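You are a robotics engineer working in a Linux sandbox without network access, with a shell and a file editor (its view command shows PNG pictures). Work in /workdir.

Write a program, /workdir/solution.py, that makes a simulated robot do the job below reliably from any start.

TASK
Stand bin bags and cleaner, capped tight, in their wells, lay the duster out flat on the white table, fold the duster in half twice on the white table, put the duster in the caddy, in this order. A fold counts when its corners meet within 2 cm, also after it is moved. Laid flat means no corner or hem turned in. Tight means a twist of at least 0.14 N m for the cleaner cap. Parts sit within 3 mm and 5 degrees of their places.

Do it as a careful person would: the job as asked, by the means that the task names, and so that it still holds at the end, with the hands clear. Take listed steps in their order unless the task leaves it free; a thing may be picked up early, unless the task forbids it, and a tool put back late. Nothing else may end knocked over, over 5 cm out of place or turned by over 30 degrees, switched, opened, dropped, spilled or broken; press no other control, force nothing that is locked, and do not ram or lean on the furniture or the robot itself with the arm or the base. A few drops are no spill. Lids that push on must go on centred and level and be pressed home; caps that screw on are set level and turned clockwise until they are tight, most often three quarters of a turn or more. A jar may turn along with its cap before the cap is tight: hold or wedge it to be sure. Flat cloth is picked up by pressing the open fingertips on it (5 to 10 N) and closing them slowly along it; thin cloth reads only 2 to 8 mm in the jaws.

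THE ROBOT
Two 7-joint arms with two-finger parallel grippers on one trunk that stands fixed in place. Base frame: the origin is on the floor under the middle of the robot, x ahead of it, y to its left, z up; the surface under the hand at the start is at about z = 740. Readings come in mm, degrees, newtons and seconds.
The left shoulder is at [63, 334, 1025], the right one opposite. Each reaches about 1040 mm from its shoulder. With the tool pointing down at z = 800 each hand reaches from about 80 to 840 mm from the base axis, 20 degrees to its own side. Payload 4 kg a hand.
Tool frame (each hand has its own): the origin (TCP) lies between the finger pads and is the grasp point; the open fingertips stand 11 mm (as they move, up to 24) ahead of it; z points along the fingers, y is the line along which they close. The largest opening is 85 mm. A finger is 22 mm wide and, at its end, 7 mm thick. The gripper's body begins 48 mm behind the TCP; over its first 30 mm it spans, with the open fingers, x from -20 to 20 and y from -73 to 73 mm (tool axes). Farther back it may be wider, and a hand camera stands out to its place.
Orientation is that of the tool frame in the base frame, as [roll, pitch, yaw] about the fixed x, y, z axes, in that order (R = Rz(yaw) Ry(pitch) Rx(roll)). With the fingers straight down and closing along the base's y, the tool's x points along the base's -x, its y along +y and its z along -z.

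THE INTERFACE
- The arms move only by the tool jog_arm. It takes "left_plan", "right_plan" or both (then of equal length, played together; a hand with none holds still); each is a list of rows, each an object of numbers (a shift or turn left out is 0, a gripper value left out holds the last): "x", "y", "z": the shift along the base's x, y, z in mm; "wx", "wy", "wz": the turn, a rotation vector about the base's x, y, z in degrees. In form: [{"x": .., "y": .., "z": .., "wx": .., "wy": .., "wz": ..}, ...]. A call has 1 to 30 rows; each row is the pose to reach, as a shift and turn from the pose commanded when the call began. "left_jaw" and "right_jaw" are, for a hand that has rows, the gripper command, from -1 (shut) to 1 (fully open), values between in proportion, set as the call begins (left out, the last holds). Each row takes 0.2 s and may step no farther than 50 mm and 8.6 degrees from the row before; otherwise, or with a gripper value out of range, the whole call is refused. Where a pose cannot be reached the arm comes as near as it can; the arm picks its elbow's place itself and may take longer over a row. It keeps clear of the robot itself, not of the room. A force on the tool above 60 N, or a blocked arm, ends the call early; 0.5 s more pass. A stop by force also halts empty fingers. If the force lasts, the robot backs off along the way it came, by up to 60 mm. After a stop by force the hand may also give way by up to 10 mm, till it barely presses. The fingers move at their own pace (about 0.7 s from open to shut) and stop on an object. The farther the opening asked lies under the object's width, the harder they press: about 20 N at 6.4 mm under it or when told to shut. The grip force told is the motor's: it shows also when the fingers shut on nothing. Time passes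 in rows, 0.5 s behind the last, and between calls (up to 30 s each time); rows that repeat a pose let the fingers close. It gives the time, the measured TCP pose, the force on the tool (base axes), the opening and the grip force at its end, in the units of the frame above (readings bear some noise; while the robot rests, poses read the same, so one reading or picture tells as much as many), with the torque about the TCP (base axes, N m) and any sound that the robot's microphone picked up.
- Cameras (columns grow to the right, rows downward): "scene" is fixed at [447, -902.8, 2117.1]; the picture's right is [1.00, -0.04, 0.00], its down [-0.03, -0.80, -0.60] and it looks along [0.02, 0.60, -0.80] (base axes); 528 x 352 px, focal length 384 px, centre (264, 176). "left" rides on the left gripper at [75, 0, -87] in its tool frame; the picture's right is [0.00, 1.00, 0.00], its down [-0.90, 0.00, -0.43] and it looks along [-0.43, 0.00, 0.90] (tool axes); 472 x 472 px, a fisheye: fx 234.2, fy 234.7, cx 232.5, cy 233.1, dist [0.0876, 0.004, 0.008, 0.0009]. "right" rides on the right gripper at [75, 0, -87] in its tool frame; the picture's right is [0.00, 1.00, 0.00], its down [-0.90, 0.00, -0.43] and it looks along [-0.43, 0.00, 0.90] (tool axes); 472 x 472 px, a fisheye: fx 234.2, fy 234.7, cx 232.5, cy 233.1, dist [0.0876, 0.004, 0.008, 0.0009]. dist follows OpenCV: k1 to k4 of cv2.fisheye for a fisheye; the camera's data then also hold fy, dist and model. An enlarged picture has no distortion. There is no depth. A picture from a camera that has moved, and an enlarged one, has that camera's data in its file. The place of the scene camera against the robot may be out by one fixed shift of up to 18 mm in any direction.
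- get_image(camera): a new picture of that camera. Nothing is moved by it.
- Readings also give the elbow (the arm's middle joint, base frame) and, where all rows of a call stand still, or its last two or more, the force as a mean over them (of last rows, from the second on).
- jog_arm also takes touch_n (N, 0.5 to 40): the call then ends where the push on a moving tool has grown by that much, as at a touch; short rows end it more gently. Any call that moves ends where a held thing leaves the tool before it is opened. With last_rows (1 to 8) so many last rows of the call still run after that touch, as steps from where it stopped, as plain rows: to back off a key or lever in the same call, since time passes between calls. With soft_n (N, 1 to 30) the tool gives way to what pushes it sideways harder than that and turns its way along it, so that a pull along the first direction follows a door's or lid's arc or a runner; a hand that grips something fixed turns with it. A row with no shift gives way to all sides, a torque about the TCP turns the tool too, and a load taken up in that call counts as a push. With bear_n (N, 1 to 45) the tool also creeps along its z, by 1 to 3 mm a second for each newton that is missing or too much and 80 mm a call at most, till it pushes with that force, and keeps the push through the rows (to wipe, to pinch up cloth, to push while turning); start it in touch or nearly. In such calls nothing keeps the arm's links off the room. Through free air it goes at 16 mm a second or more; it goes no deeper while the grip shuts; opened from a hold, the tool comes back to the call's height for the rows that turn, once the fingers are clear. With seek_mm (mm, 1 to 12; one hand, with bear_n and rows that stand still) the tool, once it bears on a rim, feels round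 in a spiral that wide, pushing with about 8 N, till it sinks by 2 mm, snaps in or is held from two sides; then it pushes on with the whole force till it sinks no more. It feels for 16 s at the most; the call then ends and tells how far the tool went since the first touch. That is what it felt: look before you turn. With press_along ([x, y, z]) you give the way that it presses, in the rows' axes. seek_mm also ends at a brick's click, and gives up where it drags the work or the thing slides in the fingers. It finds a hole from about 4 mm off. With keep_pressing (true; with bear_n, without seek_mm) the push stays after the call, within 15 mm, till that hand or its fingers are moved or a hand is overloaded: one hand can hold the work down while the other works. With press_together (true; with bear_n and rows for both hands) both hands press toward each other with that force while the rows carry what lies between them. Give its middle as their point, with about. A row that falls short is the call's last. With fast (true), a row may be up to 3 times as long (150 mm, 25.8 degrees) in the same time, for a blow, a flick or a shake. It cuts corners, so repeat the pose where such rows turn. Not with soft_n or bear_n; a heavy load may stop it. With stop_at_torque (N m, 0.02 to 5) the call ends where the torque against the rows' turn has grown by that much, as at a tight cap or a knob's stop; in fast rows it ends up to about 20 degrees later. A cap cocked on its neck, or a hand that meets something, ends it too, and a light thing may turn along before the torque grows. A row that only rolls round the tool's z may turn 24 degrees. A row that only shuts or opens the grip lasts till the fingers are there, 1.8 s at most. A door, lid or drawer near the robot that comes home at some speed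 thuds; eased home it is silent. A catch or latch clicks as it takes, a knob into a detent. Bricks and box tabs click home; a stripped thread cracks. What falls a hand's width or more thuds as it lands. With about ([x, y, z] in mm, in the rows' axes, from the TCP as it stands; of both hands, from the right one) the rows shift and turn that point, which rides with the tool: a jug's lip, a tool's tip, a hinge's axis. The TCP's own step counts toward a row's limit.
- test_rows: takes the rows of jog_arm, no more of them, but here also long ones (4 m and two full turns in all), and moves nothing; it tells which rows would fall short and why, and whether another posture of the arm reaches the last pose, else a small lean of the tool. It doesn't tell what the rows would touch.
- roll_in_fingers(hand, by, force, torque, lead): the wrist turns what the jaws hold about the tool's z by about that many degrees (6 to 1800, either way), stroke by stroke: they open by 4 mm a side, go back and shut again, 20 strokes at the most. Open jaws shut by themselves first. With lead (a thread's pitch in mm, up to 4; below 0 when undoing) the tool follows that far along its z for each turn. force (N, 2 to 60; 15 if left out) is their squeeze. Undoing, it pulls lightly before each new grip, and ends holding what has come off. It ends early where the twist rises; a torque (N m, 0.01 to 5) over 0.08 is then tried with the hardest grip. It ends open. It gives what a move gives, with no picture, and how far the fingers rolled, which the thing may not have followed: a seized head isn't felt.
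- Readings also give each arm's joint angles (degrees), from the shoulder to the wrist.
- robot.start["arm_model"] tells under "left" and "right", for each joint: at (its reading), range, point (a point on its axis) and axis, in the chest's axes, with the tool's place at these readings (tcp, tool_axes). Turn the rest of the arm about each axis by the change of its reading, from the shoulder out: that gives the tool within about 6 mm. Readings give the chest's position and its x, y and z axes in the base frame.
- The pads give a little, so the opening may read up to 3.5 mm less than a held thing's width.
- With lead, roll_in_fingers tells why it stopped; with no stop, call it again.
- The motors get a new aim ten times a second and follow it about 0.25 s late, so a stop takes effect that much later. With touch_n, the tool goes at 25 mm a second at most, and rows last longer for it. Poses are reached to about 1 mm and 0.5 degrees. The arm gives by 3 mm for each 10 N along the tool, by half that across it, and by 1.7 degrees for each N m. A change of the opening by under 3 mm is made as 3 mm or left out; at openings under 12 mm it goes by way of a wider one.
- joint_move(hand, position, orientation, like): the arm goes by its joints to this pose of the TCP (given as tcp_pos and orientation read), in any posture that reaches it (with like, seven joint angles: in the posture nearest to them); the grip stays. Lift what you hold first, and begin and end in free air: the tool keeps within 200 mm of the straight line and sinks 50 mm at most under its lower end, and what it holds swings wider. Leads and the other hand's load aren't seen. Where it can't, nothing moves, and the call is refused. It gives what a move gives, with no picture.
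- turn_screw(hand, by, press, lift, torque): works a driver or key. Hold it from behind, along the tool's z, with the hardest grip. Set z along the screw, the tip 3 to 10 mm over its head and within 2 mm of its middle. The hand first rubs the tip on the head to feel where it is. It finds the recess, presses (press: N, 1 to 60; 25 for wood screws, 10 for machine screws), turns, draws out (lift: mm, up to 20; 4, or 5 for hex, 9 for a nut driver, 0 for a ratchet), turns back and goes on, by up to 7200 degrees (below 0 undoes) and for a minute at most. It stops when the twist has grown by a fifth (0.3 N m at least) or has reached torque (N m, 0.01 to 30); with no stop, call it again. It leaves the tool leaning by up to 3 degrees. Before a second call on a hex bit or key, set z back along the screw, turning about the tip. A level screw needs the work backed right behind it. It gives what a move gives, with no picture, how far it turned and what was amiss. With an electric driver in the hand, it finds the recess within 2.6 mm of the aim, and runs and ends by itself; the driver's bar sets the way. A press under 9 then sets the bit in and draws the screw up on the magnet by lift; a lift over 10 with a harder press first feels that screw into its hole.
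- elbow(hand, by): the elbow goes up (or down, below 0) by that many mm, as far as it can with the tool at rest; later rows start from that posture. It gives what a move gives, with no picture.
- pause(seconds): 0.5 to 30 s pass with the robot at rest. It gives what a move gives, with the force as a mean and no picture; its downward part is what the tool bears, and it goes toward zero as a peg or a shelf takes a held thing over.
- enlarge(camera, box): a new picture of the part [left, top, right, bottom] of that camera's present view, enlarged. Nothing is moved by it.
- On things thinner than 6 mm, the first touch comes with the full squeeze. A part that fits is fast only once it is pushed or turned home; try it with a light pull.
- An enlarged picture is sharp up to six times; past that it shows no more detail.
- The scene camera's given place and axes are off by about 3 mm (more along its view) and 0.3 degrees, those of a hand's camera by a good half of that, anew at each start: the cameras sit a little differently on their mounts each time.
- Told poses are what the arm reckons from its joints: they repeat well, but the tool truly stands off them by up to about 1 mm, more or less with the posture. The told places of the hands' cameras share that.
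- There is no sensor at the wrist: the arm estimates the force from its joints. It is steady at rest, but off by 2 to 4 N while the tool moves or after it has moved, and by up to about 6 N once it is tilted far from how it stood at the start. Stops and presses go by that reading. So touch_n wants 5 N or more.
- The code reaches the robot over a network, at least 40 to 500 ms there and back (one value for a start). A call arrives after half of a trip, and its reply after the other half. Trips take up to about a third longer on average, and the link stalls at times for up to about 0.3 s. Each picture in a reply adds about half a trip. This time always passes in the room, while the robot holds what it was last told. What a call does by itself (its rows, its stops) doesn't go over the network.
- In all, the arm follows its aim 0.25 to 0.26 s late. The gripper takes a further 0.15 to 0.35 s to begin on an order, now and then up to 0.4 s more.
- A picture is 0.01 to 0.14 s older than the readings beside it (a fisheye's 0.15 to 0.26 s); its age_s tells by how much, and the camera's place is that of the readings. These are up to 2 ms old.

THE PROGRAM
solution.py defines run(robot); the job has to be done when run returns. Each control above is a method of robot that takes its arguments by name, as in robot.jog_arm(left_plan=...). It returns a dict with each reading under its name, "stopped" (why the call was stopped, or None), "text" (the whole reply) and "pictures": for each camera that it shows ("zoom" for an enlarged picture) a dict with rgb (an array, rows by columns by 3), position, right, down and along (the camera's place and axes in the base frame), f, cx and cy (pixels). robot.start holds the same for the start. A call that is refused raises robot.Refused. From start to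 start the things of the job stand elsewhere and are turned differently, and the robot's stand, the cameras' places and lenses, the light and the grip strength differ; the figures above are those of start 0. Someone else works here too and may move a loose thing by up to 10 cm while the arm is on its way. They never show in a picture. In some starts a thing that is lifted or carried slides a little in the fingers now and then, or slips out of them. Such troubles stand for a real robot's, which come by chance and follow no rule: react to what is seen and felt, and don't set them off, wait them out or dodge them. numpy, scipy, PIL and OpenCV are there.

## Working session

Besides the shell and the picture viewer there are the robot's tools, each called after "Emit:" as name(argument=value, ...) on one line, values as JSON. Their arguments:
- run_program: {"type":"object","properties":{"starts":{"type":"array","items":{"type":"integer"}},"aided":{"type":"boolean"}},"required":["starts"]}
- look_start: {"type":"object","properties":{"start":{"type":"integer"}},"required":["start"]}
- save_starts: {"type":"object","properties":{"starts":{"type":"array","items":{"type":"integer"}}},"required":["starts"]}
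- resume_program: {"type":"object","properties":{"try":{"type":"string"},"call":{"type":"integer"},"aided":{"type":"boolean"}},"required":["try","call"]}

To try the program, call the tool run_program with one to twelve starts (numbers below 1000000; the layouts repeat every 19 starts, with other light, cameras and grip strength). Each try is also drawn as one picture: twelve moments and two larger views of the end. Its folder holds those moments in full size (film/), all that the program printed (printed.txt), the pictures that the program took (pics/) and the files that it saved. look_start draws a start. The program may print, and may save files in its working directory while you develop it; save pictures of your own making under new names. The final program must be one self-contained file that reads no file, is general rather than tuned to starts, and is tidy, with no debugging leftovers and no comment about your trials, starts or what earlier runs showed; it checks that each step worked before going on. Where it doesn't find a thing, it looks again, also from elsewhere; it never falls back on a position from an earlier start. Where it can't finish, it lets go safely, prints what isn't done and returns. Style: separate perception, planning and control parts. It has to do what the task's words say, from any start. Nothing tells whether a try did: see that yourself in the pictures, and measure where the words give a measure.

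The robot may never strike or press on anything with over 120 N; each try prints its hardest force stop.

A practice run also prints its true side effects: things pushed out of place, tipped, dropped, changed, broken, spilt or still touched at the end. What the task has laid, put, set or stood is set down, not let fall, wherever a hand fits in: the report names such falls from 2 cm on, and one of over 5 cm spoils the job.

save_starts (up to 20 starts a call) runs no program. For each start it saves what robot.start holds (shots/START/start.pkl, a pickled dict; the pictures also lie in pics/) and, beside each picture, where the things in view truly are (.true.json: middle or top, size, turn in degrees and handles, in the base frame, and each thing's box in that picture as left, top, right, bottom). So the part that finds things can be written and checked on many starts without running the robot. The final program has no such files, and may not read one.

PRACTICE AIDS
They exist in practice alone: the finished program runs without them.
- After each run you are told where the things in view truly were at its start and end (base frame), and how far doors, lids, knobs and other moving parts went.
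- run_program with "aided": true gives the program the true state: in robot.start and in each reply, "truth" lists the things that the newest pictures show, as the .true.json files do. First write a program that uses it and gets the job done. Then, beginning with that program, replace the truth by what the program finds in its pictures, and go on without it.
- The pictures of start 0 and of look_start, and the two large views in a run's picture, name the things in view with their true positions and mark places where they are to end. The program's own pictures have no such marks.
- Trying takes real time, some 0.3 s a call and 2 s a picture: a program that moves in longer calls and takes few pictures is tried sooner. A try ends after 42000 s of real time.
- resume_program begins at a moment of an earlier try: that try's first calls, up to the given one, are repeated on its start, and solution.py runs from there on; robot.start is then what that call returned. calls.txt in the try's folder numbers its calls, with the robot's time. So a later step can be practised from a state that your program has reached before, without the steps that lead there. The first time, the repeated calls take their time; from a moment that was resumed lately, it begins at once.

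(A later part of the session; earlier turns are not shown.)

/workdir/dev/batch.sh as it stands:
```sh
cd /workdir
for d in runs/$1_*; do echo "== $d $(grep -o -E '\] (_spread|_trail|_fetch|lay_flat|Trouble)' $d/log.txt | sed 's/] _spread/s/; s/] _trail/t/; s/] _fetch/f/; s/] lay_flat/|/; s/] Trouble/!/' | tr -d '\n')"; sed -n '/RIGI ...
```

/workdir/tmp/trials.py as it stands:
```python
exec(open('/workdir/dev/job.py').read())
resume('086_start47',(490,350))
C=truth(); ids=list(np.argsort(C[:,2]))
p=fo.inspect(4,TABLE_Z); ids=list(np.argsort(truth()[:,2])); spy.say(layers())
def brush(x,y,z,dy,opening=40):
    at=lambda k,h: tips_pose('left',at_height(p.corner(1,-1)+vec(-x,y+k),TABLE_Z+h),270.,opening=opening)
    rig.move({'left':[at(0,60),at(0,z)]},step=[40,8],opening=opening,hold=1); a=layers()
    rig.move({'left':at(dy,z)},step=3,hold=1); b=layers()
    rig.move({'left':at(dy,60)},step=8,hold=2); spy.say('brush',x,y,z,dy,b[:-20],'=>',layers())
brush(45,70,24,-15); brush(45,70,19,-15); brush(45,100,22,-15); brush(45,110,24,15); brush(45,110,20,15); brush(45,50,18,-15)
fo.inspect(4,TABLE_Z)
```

```bash
cd /workdir; cat src/h_things.py
```

```text
# ----------------------------------------------------------------------
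# Looking round
# ----------------------------------------------------------------------

CLEAR_Z = 960.0
REST = {"left": Pose(vec(400, 540, 1050), 200.0), "right": Pose(vec(430, -400, 1050), 180.0)}


class Scene:
    """What has been seen on the table, and the looks that find it."""

    def __init__(self, rig):
        self.rig = rig
        self.table = None
        self.caddy = None
        self.standing = {}
        self.lying = {}
        self.load = None

    def without(self, *things):
        return {thing: top for thing, top in self.standing.items() if thing not in things}

    def go(self, pose, opening=None):
        """Take the right hand to the pose over whatever stands in the way, and check its load."""
        if not self.load:
            self.rig.travel("right", pose, CLEAR_Z, opening=opening, hold=1)
            return
        height = passing_height(self.rig.pose("right"), pose, self.load, self.standing, self.caddy)
        self.rig.travel("right", pose, height, step=30, hold=1)
        self.check_load()

    def check_load(self):
        if self.rig.opening("right") < self.load.width - 6:
            thing, self.load = self.load.thing, None
            self.rig.stay(["right"], 2, opening=self.rig.opening("right") + 10)
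            raise Trouble(f"the {thing.name} is not between the fingers")

    def look_from(self, target, distance, yaw=180.0):
        if self.load:
            distance = max(distance, WELL_RIM_Z + 20 + self.load.hang - CAMERA_ON_TOOL[2] - target[2])
        self.go(viewing_pose("right", target, distance, yaw), opening=FULLY_OPEN)

    def locate_table(self):
        for place in ((430, 300), (370, 420), (470, 500), (330, 340)):
            self.rig.move({"left": Pose(vec(*place, 1050), 180.0)}, hold=1)
            self.table = find_table(self.rig.picture("left"))
            if self.table:
                self.rig.move({"left": REST["left"]})
                return
        raise Trouble("the white table's edges were not found")

    def locate_caddy(self):
        """Find the caddy from above its middle, where its rim is its outline."""
        spots = [self.table.low + spot for spot in vec((290, 300), (290, 550), (400, 200), (150, 350))]
        middle = self.caddy.middle if self.caddy else spots.pop(0)
        for _ in range(8):
            target = at_height(middle, CADDY_RIM_Z)
            self.look_from(target, 305)
            outline = blue_patch([self.rig.picture("right"), self.rig.close_up("right", target, (135, 175))],
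                                 self.table)
            if outline is None:
                if not spots:
                    break
                middle = spots.pop(0)
                continue
            caddy, middle = fit_caddy(outline), (outline.min(0) + outline.max(0)) / 2
            if caddy and norm(caddy.middle - target[:2]) < 70:
                self.caddy = caddy
                return
        raise Trouble("the caddy was not found")

    def top_of(self, thing, near, yaw=180.0, reach=25.0):
        """The middle of the thing's top, seen from straight above; None if it is not near there."""
        for look in range(4):
            self.look_from(near, 175, yaw)
            camera = self.rig.close_up("right", near, reach + thing.radius)
            top, clearness = find_rims(camera, thing, near, reach)
            if clearness > 0.5 and norm(top - near) < 5:
                return top
            if clearness > 0.35 and norm(top - near) >= 5:
                near, reach = top, 12.0
            elif look == 0 or clearness > 0.35:
                yaw += 40 if yaw < 200 else -40
            else:
                break
        return None

    def locate_well(self, well):
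        """The well's rim, seen with the hand over the tray."""
        for _ in range(3):
            near = at_height(self.caddy.place(*WELL_PLACES[well]), WELL_RIM_Z)
            top = self.top_of(well, near, heading(self.caddy.to_tray), reach=10.0)
            if top is not None:
                return top
            self.locate_caddy()
        raise Trouble(f"the {well.name} was not found")

    def calibrate_camera(self):
        """Measure how far the right camera's view is off, by seeing one well from two sides."""
        first = self.locate_well(SMALL_WELL)
        first_axes = self.rig.axes("right")
        second = self.top_of(SMALL_WELL, first, self.rig.pose("right").yaw + 170, reach=8.0)
        if second is not None:
            error = np.linalg.solve((first_axes - self.rig.axes("right"))[:2, :2], (first - second)[:2])
            if norm(error) < 6:
                self.rig.camera_error["right"] += np.append(error, 0)

    def side_views(self, depth, places):
        """Slanting views to both sides from each place along the table, `depth` in from its near edge."""
        views = []
        for along in places:
            self.look_from(at_height(self.table.low + vec(depth, along), TABLE_Z), 320)
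            views += [SideView(self.rig.enlarged("right", box), self.table)
                      for box in ([25, 30, 255, 260], [215, 30, 445, 260])]
        return views

    def survey(self, things):
        """Find the things, standing or lying, looking from more places while one is missing."""
        self.standing = self.without(*things)
        self.lying = {}
        area = self.table.low, self.table.low + vec(520, 820)
        views = []
        for depth, places in ((170, (80, 250, 420, 590)), (330, (650, 450, 250, 80)), (90, (160, 340, 520, 720))):
            views += self.side_views(depth, places)
            things = [thing for thing in things if not self._stands(thing, likely_places(views, thing, *area))
                      and not self._lies(thing, likely_places(views[-8:], thing, *area,
                                                              level_axes(range(0, 360, 15)), step=6.0))]
            if not things:
                return
        raise Lost(f"the {things[0].name} was not found on the table")

    def _stands(self, thing, places):
        for match, middle, _ in places[:3]:
            top = self.top_of(thing, at_height(middle, TABLE_Z + thing.height)) if match > 0.3 else None
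            if top is not None:
                self.standing[thing] = top
                return True
        return False

    def _lies(self, thing, places):
        return any(match > 0.25 and self.sees_lying(thing, middle) for match, middle, _ in places[:3])

    def sees_lying(self, thing, near):
        """Whether the thing, seen from straight above, lies on its side near there."""
        for _ in range(3):
            self.look_from(near, 260)
            views = [SideView(self.rig.close_up("right", near, 120), self.table)]
            _, middle, axis = likely_places(views, thing, near - 50, near + 50, level_axes(range(0, 360, 10)))[0]
            places = likely_places(views, thing, middle - 8, middle + 8,
                                   level_axes(heading(axis) + np.arange(-24, 25, 2)), step=1.0)
            places = [place for place in places if place[0] > max(places[0][0] - 0.04, 0.5)]
            if not places:
                return False
            middle, axis = (np.mean([place[part] for place in places], axis=0) for part in (1, 2))
            if norm(middle - near) < 20:
                self.lying[thing] = middle, unit(axis)
                return True
            near = middle
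        return False

    def locate(self, thing):
        """The thing's top as it stands now, searched for anew if it has moved; None if it lies on its side."""
        top = self.top_of(thing, self.standing[thing]) if thing in self.standing else None
        if top is not None:
            self.standing[thing] = top
        elif not (thing in self.lying and self.sees_lying(thing, self.lying[thing][0])):
            self.survey([thing])
        return self.standing.get(thing)


# ----------------------------------------------------------------------
# Bin bags and cleaner
# ----------------------------------------------------------------------

class Stowing:
    """Stands the bin bags and the cleaner, capped tight, in their wells."""

    LEAST_TWIST = 0.22

    def __init__(self, rig, scene):
        self.rig, self.scene = rig, scene

    def persist(self, step, *arguments, tries=5):
        """Do the step, and begin it anew with empty hands as long as it meets trouble."""
        for left in reversed(range(tries)):
            try:
                return step(*arguments)
            except Trouble as trouble:
                print(f"Trouble: {trouble}.")
                self.free_hands()
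                if not left or isinstance(trouble, Lost):
                    raise

    def free_hands(self):
        rig = self.rig
        rig.move({"right": rig.pose("right").at(CLEAR_Z)}, step=30)
        self.let_go_of_bottle()
        if self.scene.load:
            try:
                self.set_on_table(rig.point("right")[:2])
            except Trouble as trouble:
                print(f"Trouble: {trouble}.")

    # Picking and placing

    def pick(self, thing):
        rig, scene, hold = self.rig, self.scene, HOLDS[thing]
        top = self.upright_top(thing)
        opening = hold.width + 26
        pose = clearest_grasp("right", top + vec(0, 0, hold.hang - thing.height), opening, scene.without(thing),
                              scene.caddy)
        scene.go(pose.at(top[2] + 35), opening)
        rig.aim("right", pose.at(top[2] + 35))
        if not rig.move({"right": pose}, touch_n=10):
            raise Trouble(f"the fingers met something on their way round the {thing.name}")
        if not self.closes_on(hold.width):
            raise Trouble(f"the fingers did not close on the {thing.name}")
        scene.load = hold
        del scene.standing[thing]

    def closes_on(self, width):
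        """Shut the right hand; if it holds nothing that wide, open it again and say so."""
        self.rig.stay(["right"], 3, opening=0)
        if abs(self.rig.opening("right") - width + 1) < 4:
            return True
        self.rig.stay(["right"], 2, opening=width + 24)
        return False

    def lower(self, place, rim_z, floor_z):
        """Lower the load past `rim_z` till it stands on `floor_z`; tell whether it got over halfway."""
        rig, hang = self.rig, self.scene.load.hang
        above = Pose(at_height(place, rim_z + hang + 14), rig.pose("right").yaw)
        self.scene.go(above)
        rig.aim("right", above)
        for seek in (rim_z > floor_z, False):
            rig.move({"right": rig.pose("right").at(floor_z + hang + 1)}, touch_n=7, step=3)
            self.scene.check_load()
            rig.stay(["right"], 3, bear_n=6)
            if rig.point("right")[2] - hang < max((rim_z + floor_z) / 2, TABLE_Z + 12):
                return True
            if seek:
                rig.stay(["right"], 2, bear_n=10, seek_mm=6)
        return False

    def let_go(self, floor_z):
        rig, scene = self.rig, self.scene
        hold, scene.load = scene.load, None
        scene.standing[hold.thing] = at_height(rig.point("right"), floor_z + hold.thing.height)
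        rig.stay(["right"], 2, opening=hold.width + 22)
        rig.move({"right": rig.pose("right").at(CLEAR_Z)}, step=30)

    def set_on_table(self, wanted, room=100):
        scene = self.scene
        for _ in range(3):
            spot = free_spot(wanted, scene.table, scene.caddy, scene.standing, room)
            if self.lower(spot, TABLE_Z, TABLE_Z):
                break
            wanted = spot + vec(60, 40)
        self.let_go(TABLE_Z)

    def stand_in_well(self, thing, well):
        scene = self.scene
        self.pick(thing)
        rim = scene.locate_well(well)
        if not self.lower(rim, WELL_RIM_Z, CADDY_FLOOR_Z):
            raise Trouble(f"the {thing.name} did not go down into the {well.name}")
        self.let_go(CADDY_FLOOR_Z)
        top = scene.top_of(thing, scene.standing[thing], reach=12.0)
        scene.locate_caddy()
        if top is None or norm(top[:2] - scene.caddy.place(*WELL_PLACES[well])) > 10:
            raise Trouble(f"the {thing.name} is not seen upright in the {well.name}")

    # Things that have slipped and fallen over

    def upright_top(self, thing):
        """The thing's top, once it stands the right way up."""
        scene = self.scene
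        for _ in range(5):
            top = scene.locate(thing)
            if top is None:
                self.stand_up(thing)
            elif thing is CAP and shows_hollow(self.rig.close_up("right", top, 25), top):
                self.turn_cap_over(top)
            else:
                return top
        raise Trouble(f"the {thing.name} could not be stood up")

    def stand_up(self, thing):
        rig, scene = self.rig, self.scene
        site = tipping_site(scene.table, scene.caddy, scene.standing)
        self.shift_fallen(thing, *scene.lying.pop(thing), site)
        if not scene.sees_lying(thing, at_height(site, TABLE_Z + thing.radius)):
            raise Trouble(f"the {thing.name} is not where it was laid")
        middle, axis = scene.lying.pop(thing)
        if thing in (BOTTLE, CAPPED):
            label = middle + axis * (np.mean(thing.marked) - thing.height / 2)
            self.straddle(at_height(label - axis * 52, TABLE_Z + 27), axis, 2 * thing.radius)
            if self.closes_on(2 * thing.radius):
                rig.stay(["right"], 2, opening=2 * thing.radius + 24)
            else:
                middle, axis = 2 * label - middle, -axis
        grip_height = min(92.0, 0.76 * thing.height)
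        self.tip(thing, middle + axis * (grip_height - thing.height / 2), axis, grip_height)
        scene.standing[thing] = at_height(middle + axis * (grip_height - thing.height / 2), TABLE_Z + thing.height)

    def turn_cap_over(self, top):
        del self.scene.standing[CAP]
        site = tipping_site(self.scene.table, self.scene.caddy, self.scene.standing)
        self.shift_fallen(CAP, top, vec(0, 1, 0), site)
        self.tip(CAP, at_height(site, top[2] - 5), vec(0, -1, 0), CAP.radius)
        self.tip(CAP, at_height(site, TABLE_Z + CAP.radius), vec(0, -1, 0), CAP.height - 5)
        self.scene.standing[CAP] = at_height(site, top[2])

    def straddle(self, point, axis, width, then_turn=0.0):
        """Bring the open fingers down on both sides of something that runs along `axis`."""
        scene, easy = self.scene, easy_yaw("right", point) - then_turn / 2
        yaw = yaw_closing_along("right", point, left_of(axis), then_turn)
        poses = [Pose(point, yaw + flip) for flip in (0, 180, -180) if abs(yaw + flip - easy) < 165 - abs(then_turn) / 2]
        pose = max(poses, key=lambda pose: min(clearance(pose, width + 24, scene.standing, scene.caddy), 10))
        scene.go(pose.shifted(z=60), width + 24)
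        self.rig.move({"right": pose}, touch_n=12)

    def shift_fallen(self, thing, middle, axis, site):
        """Lay the thing along y on the site, where the hand can lean over it from either end."""
        rig, scene = self.rig, self.scene
        turn, width = wrap(90 - heading(axis), 180), 2 * thing.radius
        for aside in (0, 16, -16):
            self.straddle(at_height(middle + vec(-axis[1], axis[0], 0) * aside, TABLE_Z + 27), axis, width, turn)
            if self.closes_on(width):
                break
        else:
            raise Trouble(f"the fingers did not close on the fallen {thing.name}")
        scene.load = Hold(replace(thing, radius=thing.height / 2 + 10), 31, width)
        scene.go(Pose(at_height(site, TABLE_Z + 50), rig.pose("right").yaw + turn))
        scene.load = None
        self.put_down(TABLE_Z + 24, width)

    def tip(self, thing, point, axis, rest_height):
        """Turn the thing a quarter, so that the end toward `axis` comes up and `point` rests that high."""
        rig, width = self.rig, 2 * thing.radius
        yaw = yaw_closing_along("right", point, left_of(axis))
        before = Pose(point, yaw, -45 * axis[:2]).backed(12)
        after = Pose(at_height(point, TABLE_Z + rest_height + 25), yaw, 45 * axis[:2]).backed(12)
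        self.scene.go(before.backed(55), width + 24)
        rig.move({"right": before}, touch_n=12)
        if not self.closes_on(width):
            raise Trouble(f"the fingers did not close on the fallen {thing.name}")
        rig.move({"right": [before.at(after.point[2]), after]}, step=25, hold=1)
        self.put_down(after.point[2] - 28, width)

    def put_down(self, lowest, width):
        rig = self.rig
        rig.move({"right": rig.pose("right").at(lowest)}, touch_n=6, step=3)
        rig.stay(["right"], 2, opening=width + 24)
        clear = rig.pose("right").backed(55)
        rig.move({"right": [clear, clear.at(CLEAR_Z)]}, step=[15, 45])

    # The cap

    def cap_cleaner(self):
        """Stand the bottle where both hands reach it, hold it, set the cap on and turn it tight."""
        scene = self.scene
        if CAPPED not in scene.standing:
            wanted = vec(max(scene.table.low[0] + 90, 400), scene.caddy.middle[1] + 240)
            site = free_spot(wanted, scene.table, scene.caddy, scene.without(BOTTLE), 140)
            if BOTTLE not in scene.standing or norm(scene.standing[BOTTLE][:2] - site) > 30:
                self.pick(BOTTLE)
                self.set_on_table(site, 140)
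            self.pick(CAP)
            self.hold_bottle(BOTTLE)
            self.set_cap_on()
        else:
            self.hold_bottle(CAPPED)
        self.tighten_cap()
        self.let_go_of_bottle()

    def hold_bottle(self, bottle):
        rig, scene = self.rig, self.scene

        def seen():
            top = scene.top_of(bottle, scene.standing[bottle])
            if top is None:
                del scene.standing[bottle]
                raise Trouble("the bottle is not where it was set down")
            scene.standing[bottle] = top
            return side_hold(top)

        hold = seen()
        rig.move({"left": [Pose(at_height(hold.point + vec(0, 260, 0), CLEAR_Z), hold.yaw, hold.lean * 0.7),
                           hold.backed(75).shifted(z=60), hold.backed(75)]}, opening=FULLY_OPEN)
        hold = seen()
        rig.aim("left", hold.backed(70))
        if not rig.move({"left": hold}, touch_n=10):
            raise Trouble("the left hand met something on its way round the bottle")
        rig.stay(["left"], 3, opening=0)
        if abs(rig.opening("left") - 2 * bottle.radius + 2) > 4:
            raise Trouble("the left hand did not close on the bottle")
        seen()

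    def let_go_of_bottle(self):
        rig = self.rig
        pose = rig.pose("left")
        if norm(pose.lean) > 45:
            rig.stay(["left"], 2, opening=FULLY_OPEN)
            rig.move({"left": [pose.backed(75), pose.backed(75).shifted(y=60, z=120), REST["left"]]},
                     step=[20, 45, 45])

    def set_cap_on(self):
        rig, scene = self.rig, self.scene
        neck = scene.standing[BOTTLE]
        if not self.lower(neck, neck[2], neck[2] - 9):
            raise Trouble("the cap did not go down over the neck")
        rig.stay(["right"], 2, opening=50)
        scene.load = None
        del scene.standing[BOTTLE]
        scene.standing[CAPPED] = at_height(neck, TABLE_Z + CAPPED.height)

    def tighten_cap(self):
        """Turn the cap stroke by stroke till, twice running, it bears a twist well over the one asked for."""
        rig = self.rig
        top = self.scene.standing[CAPPED]
        grip = Pose(top + vec(0, 0, 8), easy_yaw("right", top) + 80)
        firm = 0
        for _ in range(12):
            if norm((rig.point("right") - top)[:2]) > 5:
                self.scene.go(grip.shifted(z=35), 56)
            rig.move({"right": grip}, opening=50)
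            rig.aim("right", grip)
            rig.stay(["right"], 2, opening=0)
            if abs(rig.opening("right") - 2 * CAP.radius) > 3:
                raise Trouble("the fingers did not close on the cap")
            rig.stay(["right"], 3, bear_n=8)
            start = rig.point("right")[2]
            rig.roll("right", -30 if firm else -160, bear_n=8, stop_at_torque=0.45)
            sunk = start - rig.point("right")[2]
            rig.roll("right", -8)
            borne = rig.twist("right") - rig.twist("left")
            rig.stay(["right"], 2, opening=50)
            twist = (borne - rig.twist("right") + rig.twist("left")) / 2
            firm = firm + 1 if twist > self.LEAST_TWIST else 0
            grip = grip.shifted(z=-min(max(sunk, 0), 1.5))
            if firm == 2:
                rig.move({"right": rig.pose("right").at(CLEAR_Z)}, step=30)
                return
        raise Trouble("the cap did not get tight")
```

```bash
cd /workdir; cat dev/exp6.py; ls dev; cat dev/spy.py 2>/dev/null | head -120
```

```text
from devrig import *
S=load_src(); globals().update({k:v for k,v in S.__dict__.items() if not k.startswith('__')})
TRIALS=open('/workdir/tmp/trials.py').read()
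def camd(c):
    return dict(rgb=np.clip(c.rgb,0,255).astype(np.uint8),position=c.position,right=c.axes[0],down=c.axes[1],along=c.axes[2],f=c.focal[0],fy=c.focal[1],cx=c.centre[0],cy=c.centre[1],dist=c.dist,model='fisheye' if c.dist is not None else 'pin')
def order(C):
    m=C[:,:2].mean(0); a=[wrap(heading(c[:2]-m)) for c in C]
    return [int(np.argmin([abs(wrap(x-t)) for x in a])) for t in (135,-135,-45,45)]  # near-left, near-right, far-right, far-left
def run(robot):
    spy=Spy(robot); S.print=spy.say
    def truth():
        d=spy.thing('duster'); return np.array(d['own_corners']) if d else np.zeros((4,3))
    def spread(C): return round(max(norm(a[:2]-b[:2]) for a in C for b in C))
    init=S.ClothView.__init__
    def spied(self,cameras,centre,half,z,step):
        init(self,cameras,centre,half,z,step); self.args=(cameras,centre,half,z,step)
    S.ClothView.__init__=spied
    def save(name,v,corners=True):
        c,*r=v.args; spy.keep(name,([camd(x) for x in c],*r))
        im=draw(v,v.corners if corners else (),truth() if spy.thing('duster') else (),gain=1.2); cv2.putText(im,f'{spy.no} c{spy.n} {name}',(4,14),0,0.5,(0,255,255),1); spy.show(name,im)
    def trace(cls,name,show=None):
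        f=getattr(cls,name)
        def g(self,*a,**k):
            try: r=f(self,*a,**k)
            except S.Trouble as e:
                spy.say(name,'RAISED',e); raise
            spy.say(name,show(a,r) if show else spy.duster()); return r
        setattr(cls,name,g)
    try:
        exec(TRIALS,{**globals(),**locals()})
    except Exception: spy.say(traceback.format_exc())
__pycache__
batch.sh
build.sh
common.py
devrig.py
ed.py
evo.py
exp1.py
exp2.py
exp3.py
exp4.py
exp5.py
exp6.py
flips.py
head.py
job.py
last.sh
lastn.sh
lib.py
mont.py
pinches.py
stub.sh
viz.py
```

```bash
cd /workdir; cat dev/flips.py; python3 dev/flips.py 084 086; cat dev/devrig.py
```

```text
import sys,glob,re,json,numpy as np,math
def order(C):
    m=C[:,:2].mean(0); a=[math.degrees(math.atan2(*(c[:2]-m)[::-1])) for c in C]
    return [int(np.argmin([abs((x-t+180)%360-180) for x in a])) for t in (135,-135,-45,45)]
YS=[90,-60,40,40,40,-60,40,-60,40,-60,-60,-10,90,-60,-10,40,-10,40,40]
for b in sys.argv[1:]:
  for d in sorted(glob.glob(f'/workdir/runs/{b}_*')):
    no=int(d.split('start')[1]); edge=YS[no%19]+600
    L=open(d+'/log.txt').read().split('\n'); C=None; hist=[]
    for i,l in enumerate(L):
        m=re.search(r'# (\[\[.*?\]\])',l)
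        if m: C=np.array(json.loads(m.group(1)),float); hist.append((i,C,l))
        if 'FLAT' in l: o=order(C); ids=[o[1],o[2],o[3],o[0]]
        if re.search(r"\] clamp \([\d.]+, 'left",l):
            pre=hist[-5][1][ids]; cl=hist[-1][1][ids]
            nx=[(np.array(json.loads(re.search(r'# (\[\[.*?\]\])',k).group(1)),float)[ids],k) for k in L[i:i+10] if '# [[' in k]
            f=lambda C:f'{C[0,1]-C[1,1]:3.0f}{C[0,1]-C[2,1]:4.0f}{C[0,1]-C[3,1]:4.0f}'
            p=lambda l:json.loads(re.search(r'\|l n=\d+ p=(\[.*?\])',l).group(1))
            est=float(re.search(r'high=array\(\[ ?[\d.]+, +([\d.]+)',''.join(k for k in L if 'RIGID' in k)).group(1))
            fl=[k for k in L[:i] if 'inspect' in k][-1]; fl=[float(a) for a in re.findall(r'-?\d+\.',fl)[:4]]
            print(no,f'edge{est-edge:+.0f} seen {fl[1]-edge:.0f} pre c3 {pre[2,1]-edge:3.0f} z{pre[2,2]-740:3.0f} c4 {pre[3,1]-edge:3.0f} z{pre[3,2]-740:3.0f} | clamp',re.search(r'\(([\d.]+)',l).group(1),f'c3 {cl[2,1]-edge:3.0f} z{cl[2,2]-740:3.0f} c4 {cl[3,1]-edge:3.0f} z{cl[3,2]-740:3.0f} dc1 {cl[0,1]-pre[0,1]:2.0f} |',' |'.join(f(c) for c,_ in (nx[0],nx[1],nx[3])),'o',re.search(r' o=([\d.]+)',nx[0][1]).group(1))
42 edge+0 seen 25 pre c3  23 z  2 c4  32 z-12 | clamp 6.1 c3  26 z  8 c4  38 z  1 dc1  3 |  11  17  15 | 11  20  21 | 11  20  21 o 5.4
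43 edge+0 seen 28 pre c3  25 z  4 c4  32 z-11 | clamp 5.2 c3  22 z 20 c4  31 z 18 dc1  5 |  12  19  21 | 12  20  11 | 12  19  14 o 4.9
48 edge+0 seen 28 pre c3  27 z  0 c4  29 z-20 | clamp 6.1 c3  25 z 25 c4  34 z 13 dc1  3 |  10  21  19 |  9  21  18 | 10  22  24 o 5.4
53 edge+2 seen 33 pre c3  33 z -2 c4  30 z-22 | clamp 4.4 c3  43 z 13 c4  20 z-32 dc1  9 |   7  27-146 |  7  34-146 |  7  35-146 o 2.9
54 edge-2 seen 24 pre c3  22 z  7 c4  30 z-10 | clamp 5.3 c3  23 z 12 c4  34 z  6 dc1  4 |  12  17   4 | 12  18  12 | 12  20  12 o 4.8
38 edge+0 seen 27 pre c3  26 z -1 c4  31 z -8 | clamp 5.2 c3  28 z 10 c4  33 z  7 dc1  5 |   6  12   9 |  6  11  -5 |  6  13  -4 o 4.8
40 edge+2 seen 31 pre c3  28 z 10 c4  31 z -2 | clamp 6.0 c3  25 z 17 c4  30 z  7 dc1  1 |   3   0 -16 |  3   1  -9 |  2   1  -9 o 5.3
40 edge+2 seen 28 pre c3  26 z  7 c4  32 z -3 | clamp 6.0 c3  25 z 15 c4  32 z  5 dc1  2 |   5   5 -11 |  5   5  -3 |  5   5  -3 o 5.3
41 edge+2 seen 30 pre c3  29 z  6 c4  30 z-15 | clamp 5.5 c3  19 z 27 c4  33 z 16 dc1  1 |   6   9   1 |  6  10  -1 |  6  10   1 o 5.1
45 edge-2 seen 22 pre c3  25 z  5 c4  30 z  0 | clamp 5.3 c3  22 z 16 c4  26 z 16 dc1  2 |   5  10  -1 |  5  13   4 |  5  13   4 o 4.8
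45 edge-2 seen 25 pre c3  26 z  9 c4  30 z -1 | clamp 5.5 c3  22 z 23 c4  29 z 10 dc1  4 |   2  16  13 |  2  16  11 |  2  17  11 o 5.3
46 edge-2 seen 25 pre c3  27 z  3 c4  32 z -5 | clamp 5.5 c3  23 z 16 c4  27 z 14 dc1  2 |   7  15   9 |  7  14  -1 |  7  14  -1 o 5.2
46 edge-2 seen 25 pre c3  24 z 16 c4  21 z -7 | clamp 5.5 c3  22 z 25 c4  26 z  5 dc1  6 |   2  23  11 |  2  24  11 |  2  25  13 o 5.2
47 edge+2 seen 28 pre c3  30 z  1 c4  33 z -5 | clamp 5.6 c3  27 z 15 c4  29 z 13 dc1  1 |   3  10   2 |  3  10 -10 |  3  11 -10 o 5.3
47 edge+2 seen 29 pre c3  27 z -2 c4  29 z-20 | clamp 5.9 c3  30 z 12 c4  37 z  5 dc1  3 |  10  19   4 | 10  21   8 |  9  22  10 o 5.3
48 edge-2 seen 28 pre c3  29 z  9 c4  23 z -5 | clamp 5.4 c3  28 z 15 c4  25 z  4 dc1  5 |  -2   4 -11 | -2   7 -15 | -2   8 -15 o 5.1
48 edge-2 seen 26 pre c3  23 z  9 c4  32 z  4 | clamp 5.4 c3  17 z 22 c4  23 z 22 dc1  3 |   9  10  14 |  9  11   9 |  9  10   8 o 5.1
50 edge+2 seen 29 pre c3  25 z 14 c4  27 z-11 | clamp 5.2 c3  22 z 18 c4  30 z  1 dc1  5 |   9  11   3 |  9  12   4 |  9  12   5 o 4.7
53 edge+2 seen 30 pre c3  29 z  3 c4  32 z-11 | clamp 5.9 c3  29 z 28 c4  33 z 14 dc1  6 |   6  20   5 |  6  21   1 |  6  24  14 o 5.9
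55 edge+2 seen 27 pre c3  26 z -3 c4  28 z-13 | clamp 5.6 c3  31 z  6 c4  29 z  2 dc1  5 |   2   4  -7 |  2   5 -10 |  2   9  -9 o 5.2
56 edge+2 seen 29 pre c3  23 z 19 c4  32 z -1 | clamp 5.3 c3  24 z 20 c4  33 z  9 dc1  2 |   9   7   1 |  9   8   6 |  9   8   5 o 4.8
"""development only: logging wrapper"""
import os,re,time,pickle,sys,traceback,json
sys.path.insert(0,'/workdir/dev')
from viz import *
class Spy:
    def __init__(s,robot):
        s._r=robot; s.start=robot.start; s.Refused=robot.Refused; s.n=0; s.t0=time.time(); s.truth=robot.start.get('truth',[]); s.f=open('log.txt','w'); s.t=robot.start.get('t',0)
        s.no=int(re.search(r'start(\d+)',os.getcwd()).group(1)); s.pics=[]
    def say(s,*a):
        print(f'[{s.n} t={s.t:.0f} r={time.time()-s.t0:.0f}]',*a,file=s.f,flush=True)
    def thing(s,name,key=None):
        L=[t for t in s.truth if t['name']==name and (key is None or key in t)]; return L[-1] if L else None
    def duster(s):
        d=s.thing('duster'); return (str([[int(a) for a in c] for c in d['own_corners']]).replace(' ','')+f" open={d['lies_open']} top={d['top_z']:.0f}") if d else ''
    def __getattr__(s,name):
        def call(**k):
            s.n+=1
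            try: r=getattr(s._r,name)(**k)
            except s.Refused as e:
                s.say('REFUSED',name,e); raise
            if r.get('truth'):
                new=r['truth']; names={t['name'] for t in new}; s.truth=[t for t in s.truth if t['name'] not in names]+new
            if 't' in r:
                s.t=r['t']; hs=[h for h in ('left','right') if h+'_plan' in k or k.get('hand')==h] or ['left','right']
                o=f"{name} "+' '.join(f'{a}={round(v,2) if isinstance(v,float) else v}' for a,v in k.items() if not a.endswith('_plan') and a not in('position','orientation','like'))
                for h in hs: o+=f" |{h[0]} n={len(k.get(h+'_plan',[]))} p={r[h+'_tcp_pos']} f={r[h+'_wrist_force']} tz={r[h+'_ft_torque'][2]} o={r[h+'_opening']} g={r[h+'_grip_force']} j={[round(a) for a in r[h+'_joint angles']]}".replace(', ',',')
                extra=[l for l in r['text'].split('\n') if not l.startswith(('left_','right_','t:','chest','left joints','right joints'))]
                if extra: o+=' !! '+' | '.join(extra)
                print(f'    c{s.n} t={s.t:.1f}',o,'#',s.duster(),file=s.f,flush=True)
            for c,p in r.get('pictures',{}).items():
                s.pics.append((s.n,k.get('camera'),[float(a) for a in p['position']],float(p['f']),float(p['cx']),s.truth))
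            return r
        return call
    def keep(s,name,obj):
        pickle.dump(dict(obj=obj,truth=s.truth,call=s.n),open(f'k{s.n:03d}_{name}.pkl','wb'))
    def show(s,name,im): cv2.imwrite(f'v{s.n:03d}_{name}.png',im)
```

```bash
cd /workdir; ls runs | tail -30; ls runs/086_start47 | head -80; sh dev/batch.sh 086 | head -60; df -h /workdir | tail -1; nproc
```

```text
078_start1
079_start1
080_start1
081_start1
082_start1
083_start1
084_start38
084_start41
084_start42
084_start43
084_start45
084_start46
084_start48
084_start50
084_start53
084_start54
085_start54
086_start38
086_start40
086_start41
086_start45
086_start46
086_start47
086_start48
086_start49
086_start50
086_start53
086_start55
086_start56
087_start47
calls.txt
film
film.png
k214_look.pkl
k239_look.pkl
k265_look.pkl
k291_look.pkl
k315_look.pkl
k338_look.pkl
k353_look.pkl
k366_look.pkl
k381_look.pkl
k391_look.pkl
k407_look.pkl
k414_look.pkl
k434_look.pkl
k461_look.pkl
k487_look.pkl
k516_look.pkl
k545_look.pkl
k567_look.pkl
k594_look.pkl
k623_look.pkl
k649_look.pkl
k676_look.pkl
k701_look.pkl
k724_look.pkl
k740_look.pkl
k752_look.pkl
k765_look.pkl
k780_look.pkl
k790_look.pkl
k807_look.pkl
log.txt
pics
printed.txt
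solution.py
v214_look.png
v239_look.png
v265_look.png
v291_look.png
v315_look.png
v338_look.png
v353_look.png
v366_look.png
v381_look.png
v391_look.png
v407_look.png
v414_look.png
v434_look.png
v461_look.png
v487_look.png
v516_look.png
v545_look.png
v567_look.png
v594_look.png
v623_look.png
v649_look.png
v676_look.png
v701_look.png
v724_look.png
v740_look.png
v752_look.png
v765_look.png
v780_look.png
v790_look.png
v807_look.png
== runs/086_start38 ttttttttttss|!s|
[502] Trouble: the duster did not come to lie flat.
[563] smooth pred a 23 b 18 diag 396 425
[587] 0.0 [155 301] 0.520 || left (5,-7) right (2,-6)
[602] 1.1 [154 305] 0.531 || left (4,-5) right (2,-5)
[615] 0.0 [155 162] 0.271 || (3,-6) (-1,-13) (6,4) spread 18 top 37
[630] 3.7 [153 163] 0.266 || (0,8) (4,16) (-2,-2) spread 19 top 36
[640] -0.8 [153 167] 0.269 || (-5,7) (-1,16) (-7,-1) spread 18 top 31
[656] 1.6 [152 156] 0.262 || (-1,7) (5,11) (-4,-7) spread 20 top 44
== runs/086_start40 tss|fttsss|
[287] smooth pred a 10 b 11 diag 412 426
[310] 0.8 [156 304] 0.535 || left (4,-3) right (6,-3)
[325] 0.9 [156 301] 0.531 || left (4,-3) right (6,-3)
[338] 0.7 [154 150] 0.261 || (7,-2) (9,-1) (5,9) spread 11 top 33
[354] 4.5 [151 151] 0.259 || (-6,2) (-8,0) (-4,-9) spread 11 top 32
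[364] 1.4 [153 153] 0.258 || (-7,3) (-10,2) (-7,-9) spread 12 top 31
[381] 0.0 [152 153] 0.252 || (-7,5) (-11,-1) (-13,-14) spread 20 top 46
[570] smooth pred a 10 b 10 diag 410 424
[593] 0.2 [155 305] 0.533 || left (4,-7) right (-1,-5)
[608] 0.0 [155 303] 0.528 || left (4,-6) right (-2,-5)
[621] 1.1 [154 152] 0.258 || (-2,-5) (-3,-5) (-4,3) spread 8 top 33
[636] 3.7 [150 154] 0.256 || (1,5) (3,8) (5,-1) spread 9 top 31
[646] -0.1 [155 156] 0.257 || (1,5) (2,8) (3,-2) spread 10 top 28
[663] 0.0 [153 151] 0.244 || (2,7) (3,4) (0,-8) spread 15 top 43
== runs/086_start41 tttttss|
[410] smooth pred a 12 b 16 diag 401 421
[434] -0.2 [155 301] 0.521 || left (6,-6) right (4,-7)
[449] 1.0 [155 307] 0.524 || left (9,-1) right (4,-6)
[462] -0.4 [150 156] 0.265 || (5,-6) (2,-10) (-3,-1) spread 10 top 33
[478] 3.4 [151 157] 0.262 || (-4,7) (-1,10) (7,3) spread 12 top 29
[488] 0.0 [150 157] 0.260 || (-5,7) (-5,10) (0,1) spread 11 top 30
[505] 0.0 [151 156] 0.255 || (-5,10) (-5,12) (-5,-3) spread 15 top 44
== runs/086_start45 ts|ftttttss|
[261] smooth pred a 7 b 8 diag 413 424
[284] -0.0 [155 307] 0.537 || left (0,-14) right (3,-5)
[299] 0.1 [156 309] 0.537 || left (4,-5) right (3,-6)
[312] 0.0 [157 155] 0.272 || (4,-5) (3,-13) (1,-4) spread 13 top 40
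[327] 2.6 [156 157] 0.270 || (-3,6) (-3,14) (0,4) spread 14 top 37
[337] 1.9 [155 160] 0.270 || (-3,6) (-4,14) (-3,2) spread 15 top 33
[354] 2.3 [152 157] 0.259 || (-8,6) (-8,10) (-8,-3) spread 13 top 45
[599] smooth pred a 7 b 9 diag 411 422
[622] 0.5 [154 304] 0.526 || left (-1,-5) right (0,-2)
[637] 0.9 [153 305] 0.527 || left (0,-4) right (0,-2)
[650] 0.0 [156 154] 0.270 || (0,-2) (-2,-17) (1,-11) spread 17 top 38
[665] 5.4 [154 156] 0.268 || (2,4) (2,18) (0,11) spread 18 top 36
[676] -0.7 [155 160] 0.269 || (1,3) (1,18) (-1,10) spread 18 top 35
[693] 0.0 [159 158] 0.279 || (3,1) (6,12) (-2,-1) spread 15 top 46
== runs/086_start46 ttsss!s|fttttss|
[298] Trouble: the hands did not get over the duster.
[361] smooth pred a 16 b 23 diag 398 425
[384] 0.6 [156 298] 0.521 || left (6,-5) right (4,-7)
[399] 1.0 [155 307] 0.537 || left (5,-5) right (4,-7)
[411] 1.3 [155 307] 0.534 || left (6,-5) right (4,-7)
[424] 2.7 [156 161] 0.273 || (5,-7) (6,-14) (8,1) spread 15 top 39
[439] 4.6 [153 161] 0.269 || (-5,7) (-6,15) (-7,0) spread 16 top 41
[449] 2.0 [155 164] 0.270 || (-7,7) (-11,14) (-13,-1) spread 18 top 36
[465] 3.8 [147 162] 0.250 || (-4,7) (-9,10) (-16,-11) spread 22 top 50
[677] smooth pred a 11 b 3 diag 405 415
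[700] 1.0 [153 299] 0.517 || left (-3,0) right (1,5)
[715] 2.2 [155 307] 0.534 || left (-3,3) right (1,6)
/dev/vda        252G  3.9G   78G   5% /
2
```

```bash
cd /workdir; cat dev/viz.py | head -60; cat dev/ed.py; sed -n 1,140p src/b_vision.py
```

```text
import json, glob, os, sys, cv2, numpy as np
def load_src(parts=None):
    import types
    m=types.ModuleType('sol'); sys.modules['sol']=m
    for f in sorted(glob.glob('/workdir/src/*.py')):
        exec(compile(open(f).read(),f,'exec'),m.__dict__)
    return m
def load_pic(S,f,gains=None):
    d=json.load(open(f[:-4]+'.json')); d['rgb']=cv2.imread(f)[...,::-1].copy(); d['rgb']=d['rgb']*(gains if gains is not None else 1); return S.Camera(d)
def draw(v,corners=(),truth=(),gain=1.4,scale=1):
    im=np.clip(v.rgb[...,::-1]*gain,0,255).astype(np.uint8).copy()
    if scale!=1: im=cv2.resize(im,None,fx=scale,fy=scale,interpolation=cv2.INTER_CUBIC)
    px=lambda p: tuple(int(round(a)) for a in (v.cell(np.array(p)[:2])[::-1]+0.5)*scale-0.5)
    for i,t in enumerate(truth):
        t=v.camera.slide(np.array(t,float),v.z); cv2.circle(im,px(t),7,(255,255,0),1); cv2.putText(im,str(i),px(t+[-6,6,0]),0,0.4,(255,255,0),1)
    for c in corners:
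        for h in c.hems: cv2.line(im,px(c.tip),px(c.tip[:2]+18*np.array([np.cos(np.radians(h)),np.sin(np.radians(h))])),(0,0,255),1)
        cv2.putText(im,f'{c.score:.2f}',px(c.tip[:2]+[14,4]),0,0.4,(0,255,255),1)
    return im
def grid(ims,cols):
    H=max(i.shape[0] for i in ims); W=max(i.shape[1] for i in ims)
    ims=[cv2.copyMakeBorder(i if i.ndim==3 else cv2.cvtColor(i,cv2.COLOR_GRAY2BGR),0,H-i.shape[0],0,W-i.shape[1],cv2.BORDER_CONSTANT) for i in ims]
    cols=min(cols,len(ims))
    while len(ims)%cols: ims.append(np.zeros_like(ims[0]))
    return np.vstack([np.hstack(ims[j:j+cols]) for j in range(0,len(ims),cols)])
def sub(p,*pairs):
    p='/workdir/src/'+p; s=open(p).read()
    for a,b in zip(pairs[::2],pairs[1::2]):
        assert s.count(a)==1,(p,a,s.count(a)); s=s.replace(a,b)
    open(p,'w').write(s)


# ======================================================================
# Perception
# ======================================================================

class TopView:
    """Pictures from one viewpoint, redrawn as seen from straight above on the level z.

    Rows run along x and columns along y; later pictures cover earlier ones.
    """

    def __init__(self, cameras, centre, half, z, step):
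        self.camera, self.z, self.step = cameras[0], z, step
        half = np.broadcast_to(np.asarray(half, float), 2)
        self.origin = np.asarray(centre, float)[:2] - half
        rows, columns = np.mgrid[:int(2 * half[0] / step), :int(2 * half[1] / step)]
        self.places = np.dstack([self.origin[0] + rows * step, self.origin[1] + columns * step,
                                 np.full(rows.shape, z)])
        self.rgb = np.ones(rows.shape + (3,), np.float32)
        self.seen = np.zeros(rows.shape, bool)
        for camera in cameras:
            pixels = camera.project(self.places).astype(np.float32)
            last = vec(*camera.rgb.shape[1::-1]) - 1
            margin = np.minimum(pixels, last - pixels).min(-1)
            share = np.where(self.seen, np.clip((margin - 2) / 12, 0, 1), margin > 0)[..., None]
            drawn = cv2.remap(camera.rgb.astype(np.float32), pixels[..., 0], pixels[..., 1], cv2.INTER_CUBIC,
                              borderMode=cv2.BORDER_REPLICATE)
            self.rgb += (share * (drawn.clip(1, 255) - self.rgb)).astype(np.float32)
            self.seen |= margin > 0

    def place(self, cell):
        return self.origin + np.asarray(cell, float) * self.step

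    def cell(self, place):
        return (np.asarray(place, float)[..., :2] - self.origin) / self.step

    def sample(self, image, places):
        cells = np.moveaxis(self.cell(places), -1, 0)
        return ndimage.map_coordinates(np.asarray(image, np.float32), cells, order=1, mode="nearest")

    def disc(self, diameter):
        size = int(diameter / self.step) | 1
        return cv2.getStructuringElement(cv2.MORPH_ELLIPSE, (size, size))

    def morph(self, image, operation, diameter):
        if image.dtype == bool:
            return cv2.morphologyEx(image.astype(np.uint8), operation, self.disc(diameter)) > 0
        return cv2.morphologyEx(image, operation, self.disc(diameter))

    def blur(self, image, sigma):
        return cv2.GaussianBlur(np.asarray(image, np.float32), (0, 0), sigma / self.step)

    def outline_of(self, mask):
        contours, _ = cv2.findContours(mask.astype(np.uint8), cv2.RETR_EXTERNAL, cv2.CHAIN_APPROX_NONE)
        return self.place(max(contours, key=len)[:, 0, ::-1]) if contours else np.zeros((0, 2))


def largest_patch(mask):
    labels, count = ndimage.label(mask)
    if not count:
        return mask
    return ndimage.binary_fill_holes(labels == 1 + np.argmax(np.bincount(labels.ravel())[1:]))


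def colour_gains(rgb):
    """The factors that take out the colour cast which the brightest grey parts of a picture show."""
    pixels = rgb.reshape(-1, 3)[::7].astype(float)
    grey = pixels[pixels.min(1) > 0.7 * pixels.max(1)]
    white = grey[grey.sum(1) >= np.percentile(grey.sum(1), 70)].mean(0)
    return (white.mean() / white).astype(np.float32)


def ramp(values, low, high):
    return np.clip((values - low) / (high - low), 0, 1)


def colour_shares(rgb):
    """How much each pixel is of the caddy's blue, of the cleaner's teal, and black."""
    red, green, blue = np.moveaxis(rgb.astype(np.float32), -1, 0)
    blueness = ramp(np.minimum(blue - red, 2.5 * (blue - green)) / (blue + 10), 0.12, 0.24)
    teal = ramp((green - red) / (green + 10), 0.05, 0.2) * ramp((green - blue) / (green + 10), 0.0, 0.05)
    teal *= ramp((blue - red) / (green + 10), -0.02, 0.04)
    black = ramp(green / np.percentile(green, 85), 0.6, 0.4) * (1 - blueness) * (1 - teal)
    return {"blue": blueness, "teal": teal, "black": black}


# ----------------------------------------------------------------------
# Table and caddy
# ----------------------------------------------------------------------

@dataclass
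class Table:
    """The white table's top, from its near right corner `low` to its far left corner `high`."""
    low: np.ndarray
    high: np.ndarray

    def holds(self, places, margin=0.0):
        places = np.asarray(places)[..., :2]
        return ((places > self.low + margin) & (places < self.high - margin)).all(-1)


def find_table(camera):
    """The table, from a picture of its near and left edges; None if they do not show."""
    view = TopView([camera], (370, 400), (230, 400), TABLE_Z, 2.0)
    light = np.log(view.blur(view.rgb.mean(-1), 1.5) + 10)
    grey = view.blur(view.rgb[..., 2], 2) > 0.7 * view.blur(view.rgb[..., 1], 2) - 3
    usable = view.morph(view.seen & grey, cv2.MORPH_ERODE, 16)
    usable[:6] = usable[-6:] = usable[:, :6] = usable[:, -6:] = False

    def edges(light, usable, sign):
        light = ndimage.uniform_filter1d(light, 7, axis=1)
        rise = np.roll(light, -1, axis=0) - np.roll(light, 1, axis=0)
        step = rise - (np.roll(rise, 4, axis=0) + np.roll(rise, -4, axis=0)) / 2
        sharp = np.tanh(np.minimum(np.abs(rise), np.abs(step)) / 0.04) * usable * np.where(rise * sign > 0, 1, 0.55)
        share = sharp.sum(1) / np.maximum(usable.sum(1), 0.6 * usable.shape[1])
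        rising = np.where(share > 0.62, (np.abs(rise) * usable).sum(1), 0)
        return np.flatnonzero((rising > 0) & (rising == ndimage.maximum_filter1d(rising, 21)))

    middle = slice(0, int(view.cell(vec(0, 480))[1]))
    near = edges(light[:, middle], usable[:, middle], 1)
    if not len(near):
        return None
    top = slice(near[-1] + 5, near[-1] + 130)
    left = edges(light[top].T, usable[top].T, -1)
    left = left[left > middle.stop]
    if not len(left):
        return None
    corner = view.place((near[-1], left[0]))
    return Table(corner - vec(0, TABLE_SIZE[1]), corner + vec(TABLE_SIZE[0], 0))


CADDY_SIZE = vec(220, 300)
CADDY_RIM_Z = TABLE_Z + 30
WELL_RIM_Z = TABLE_Z + 45
CADDY_FLOOR_Z = TABLE_Z + 4


@dataclass
class Caddy:
```

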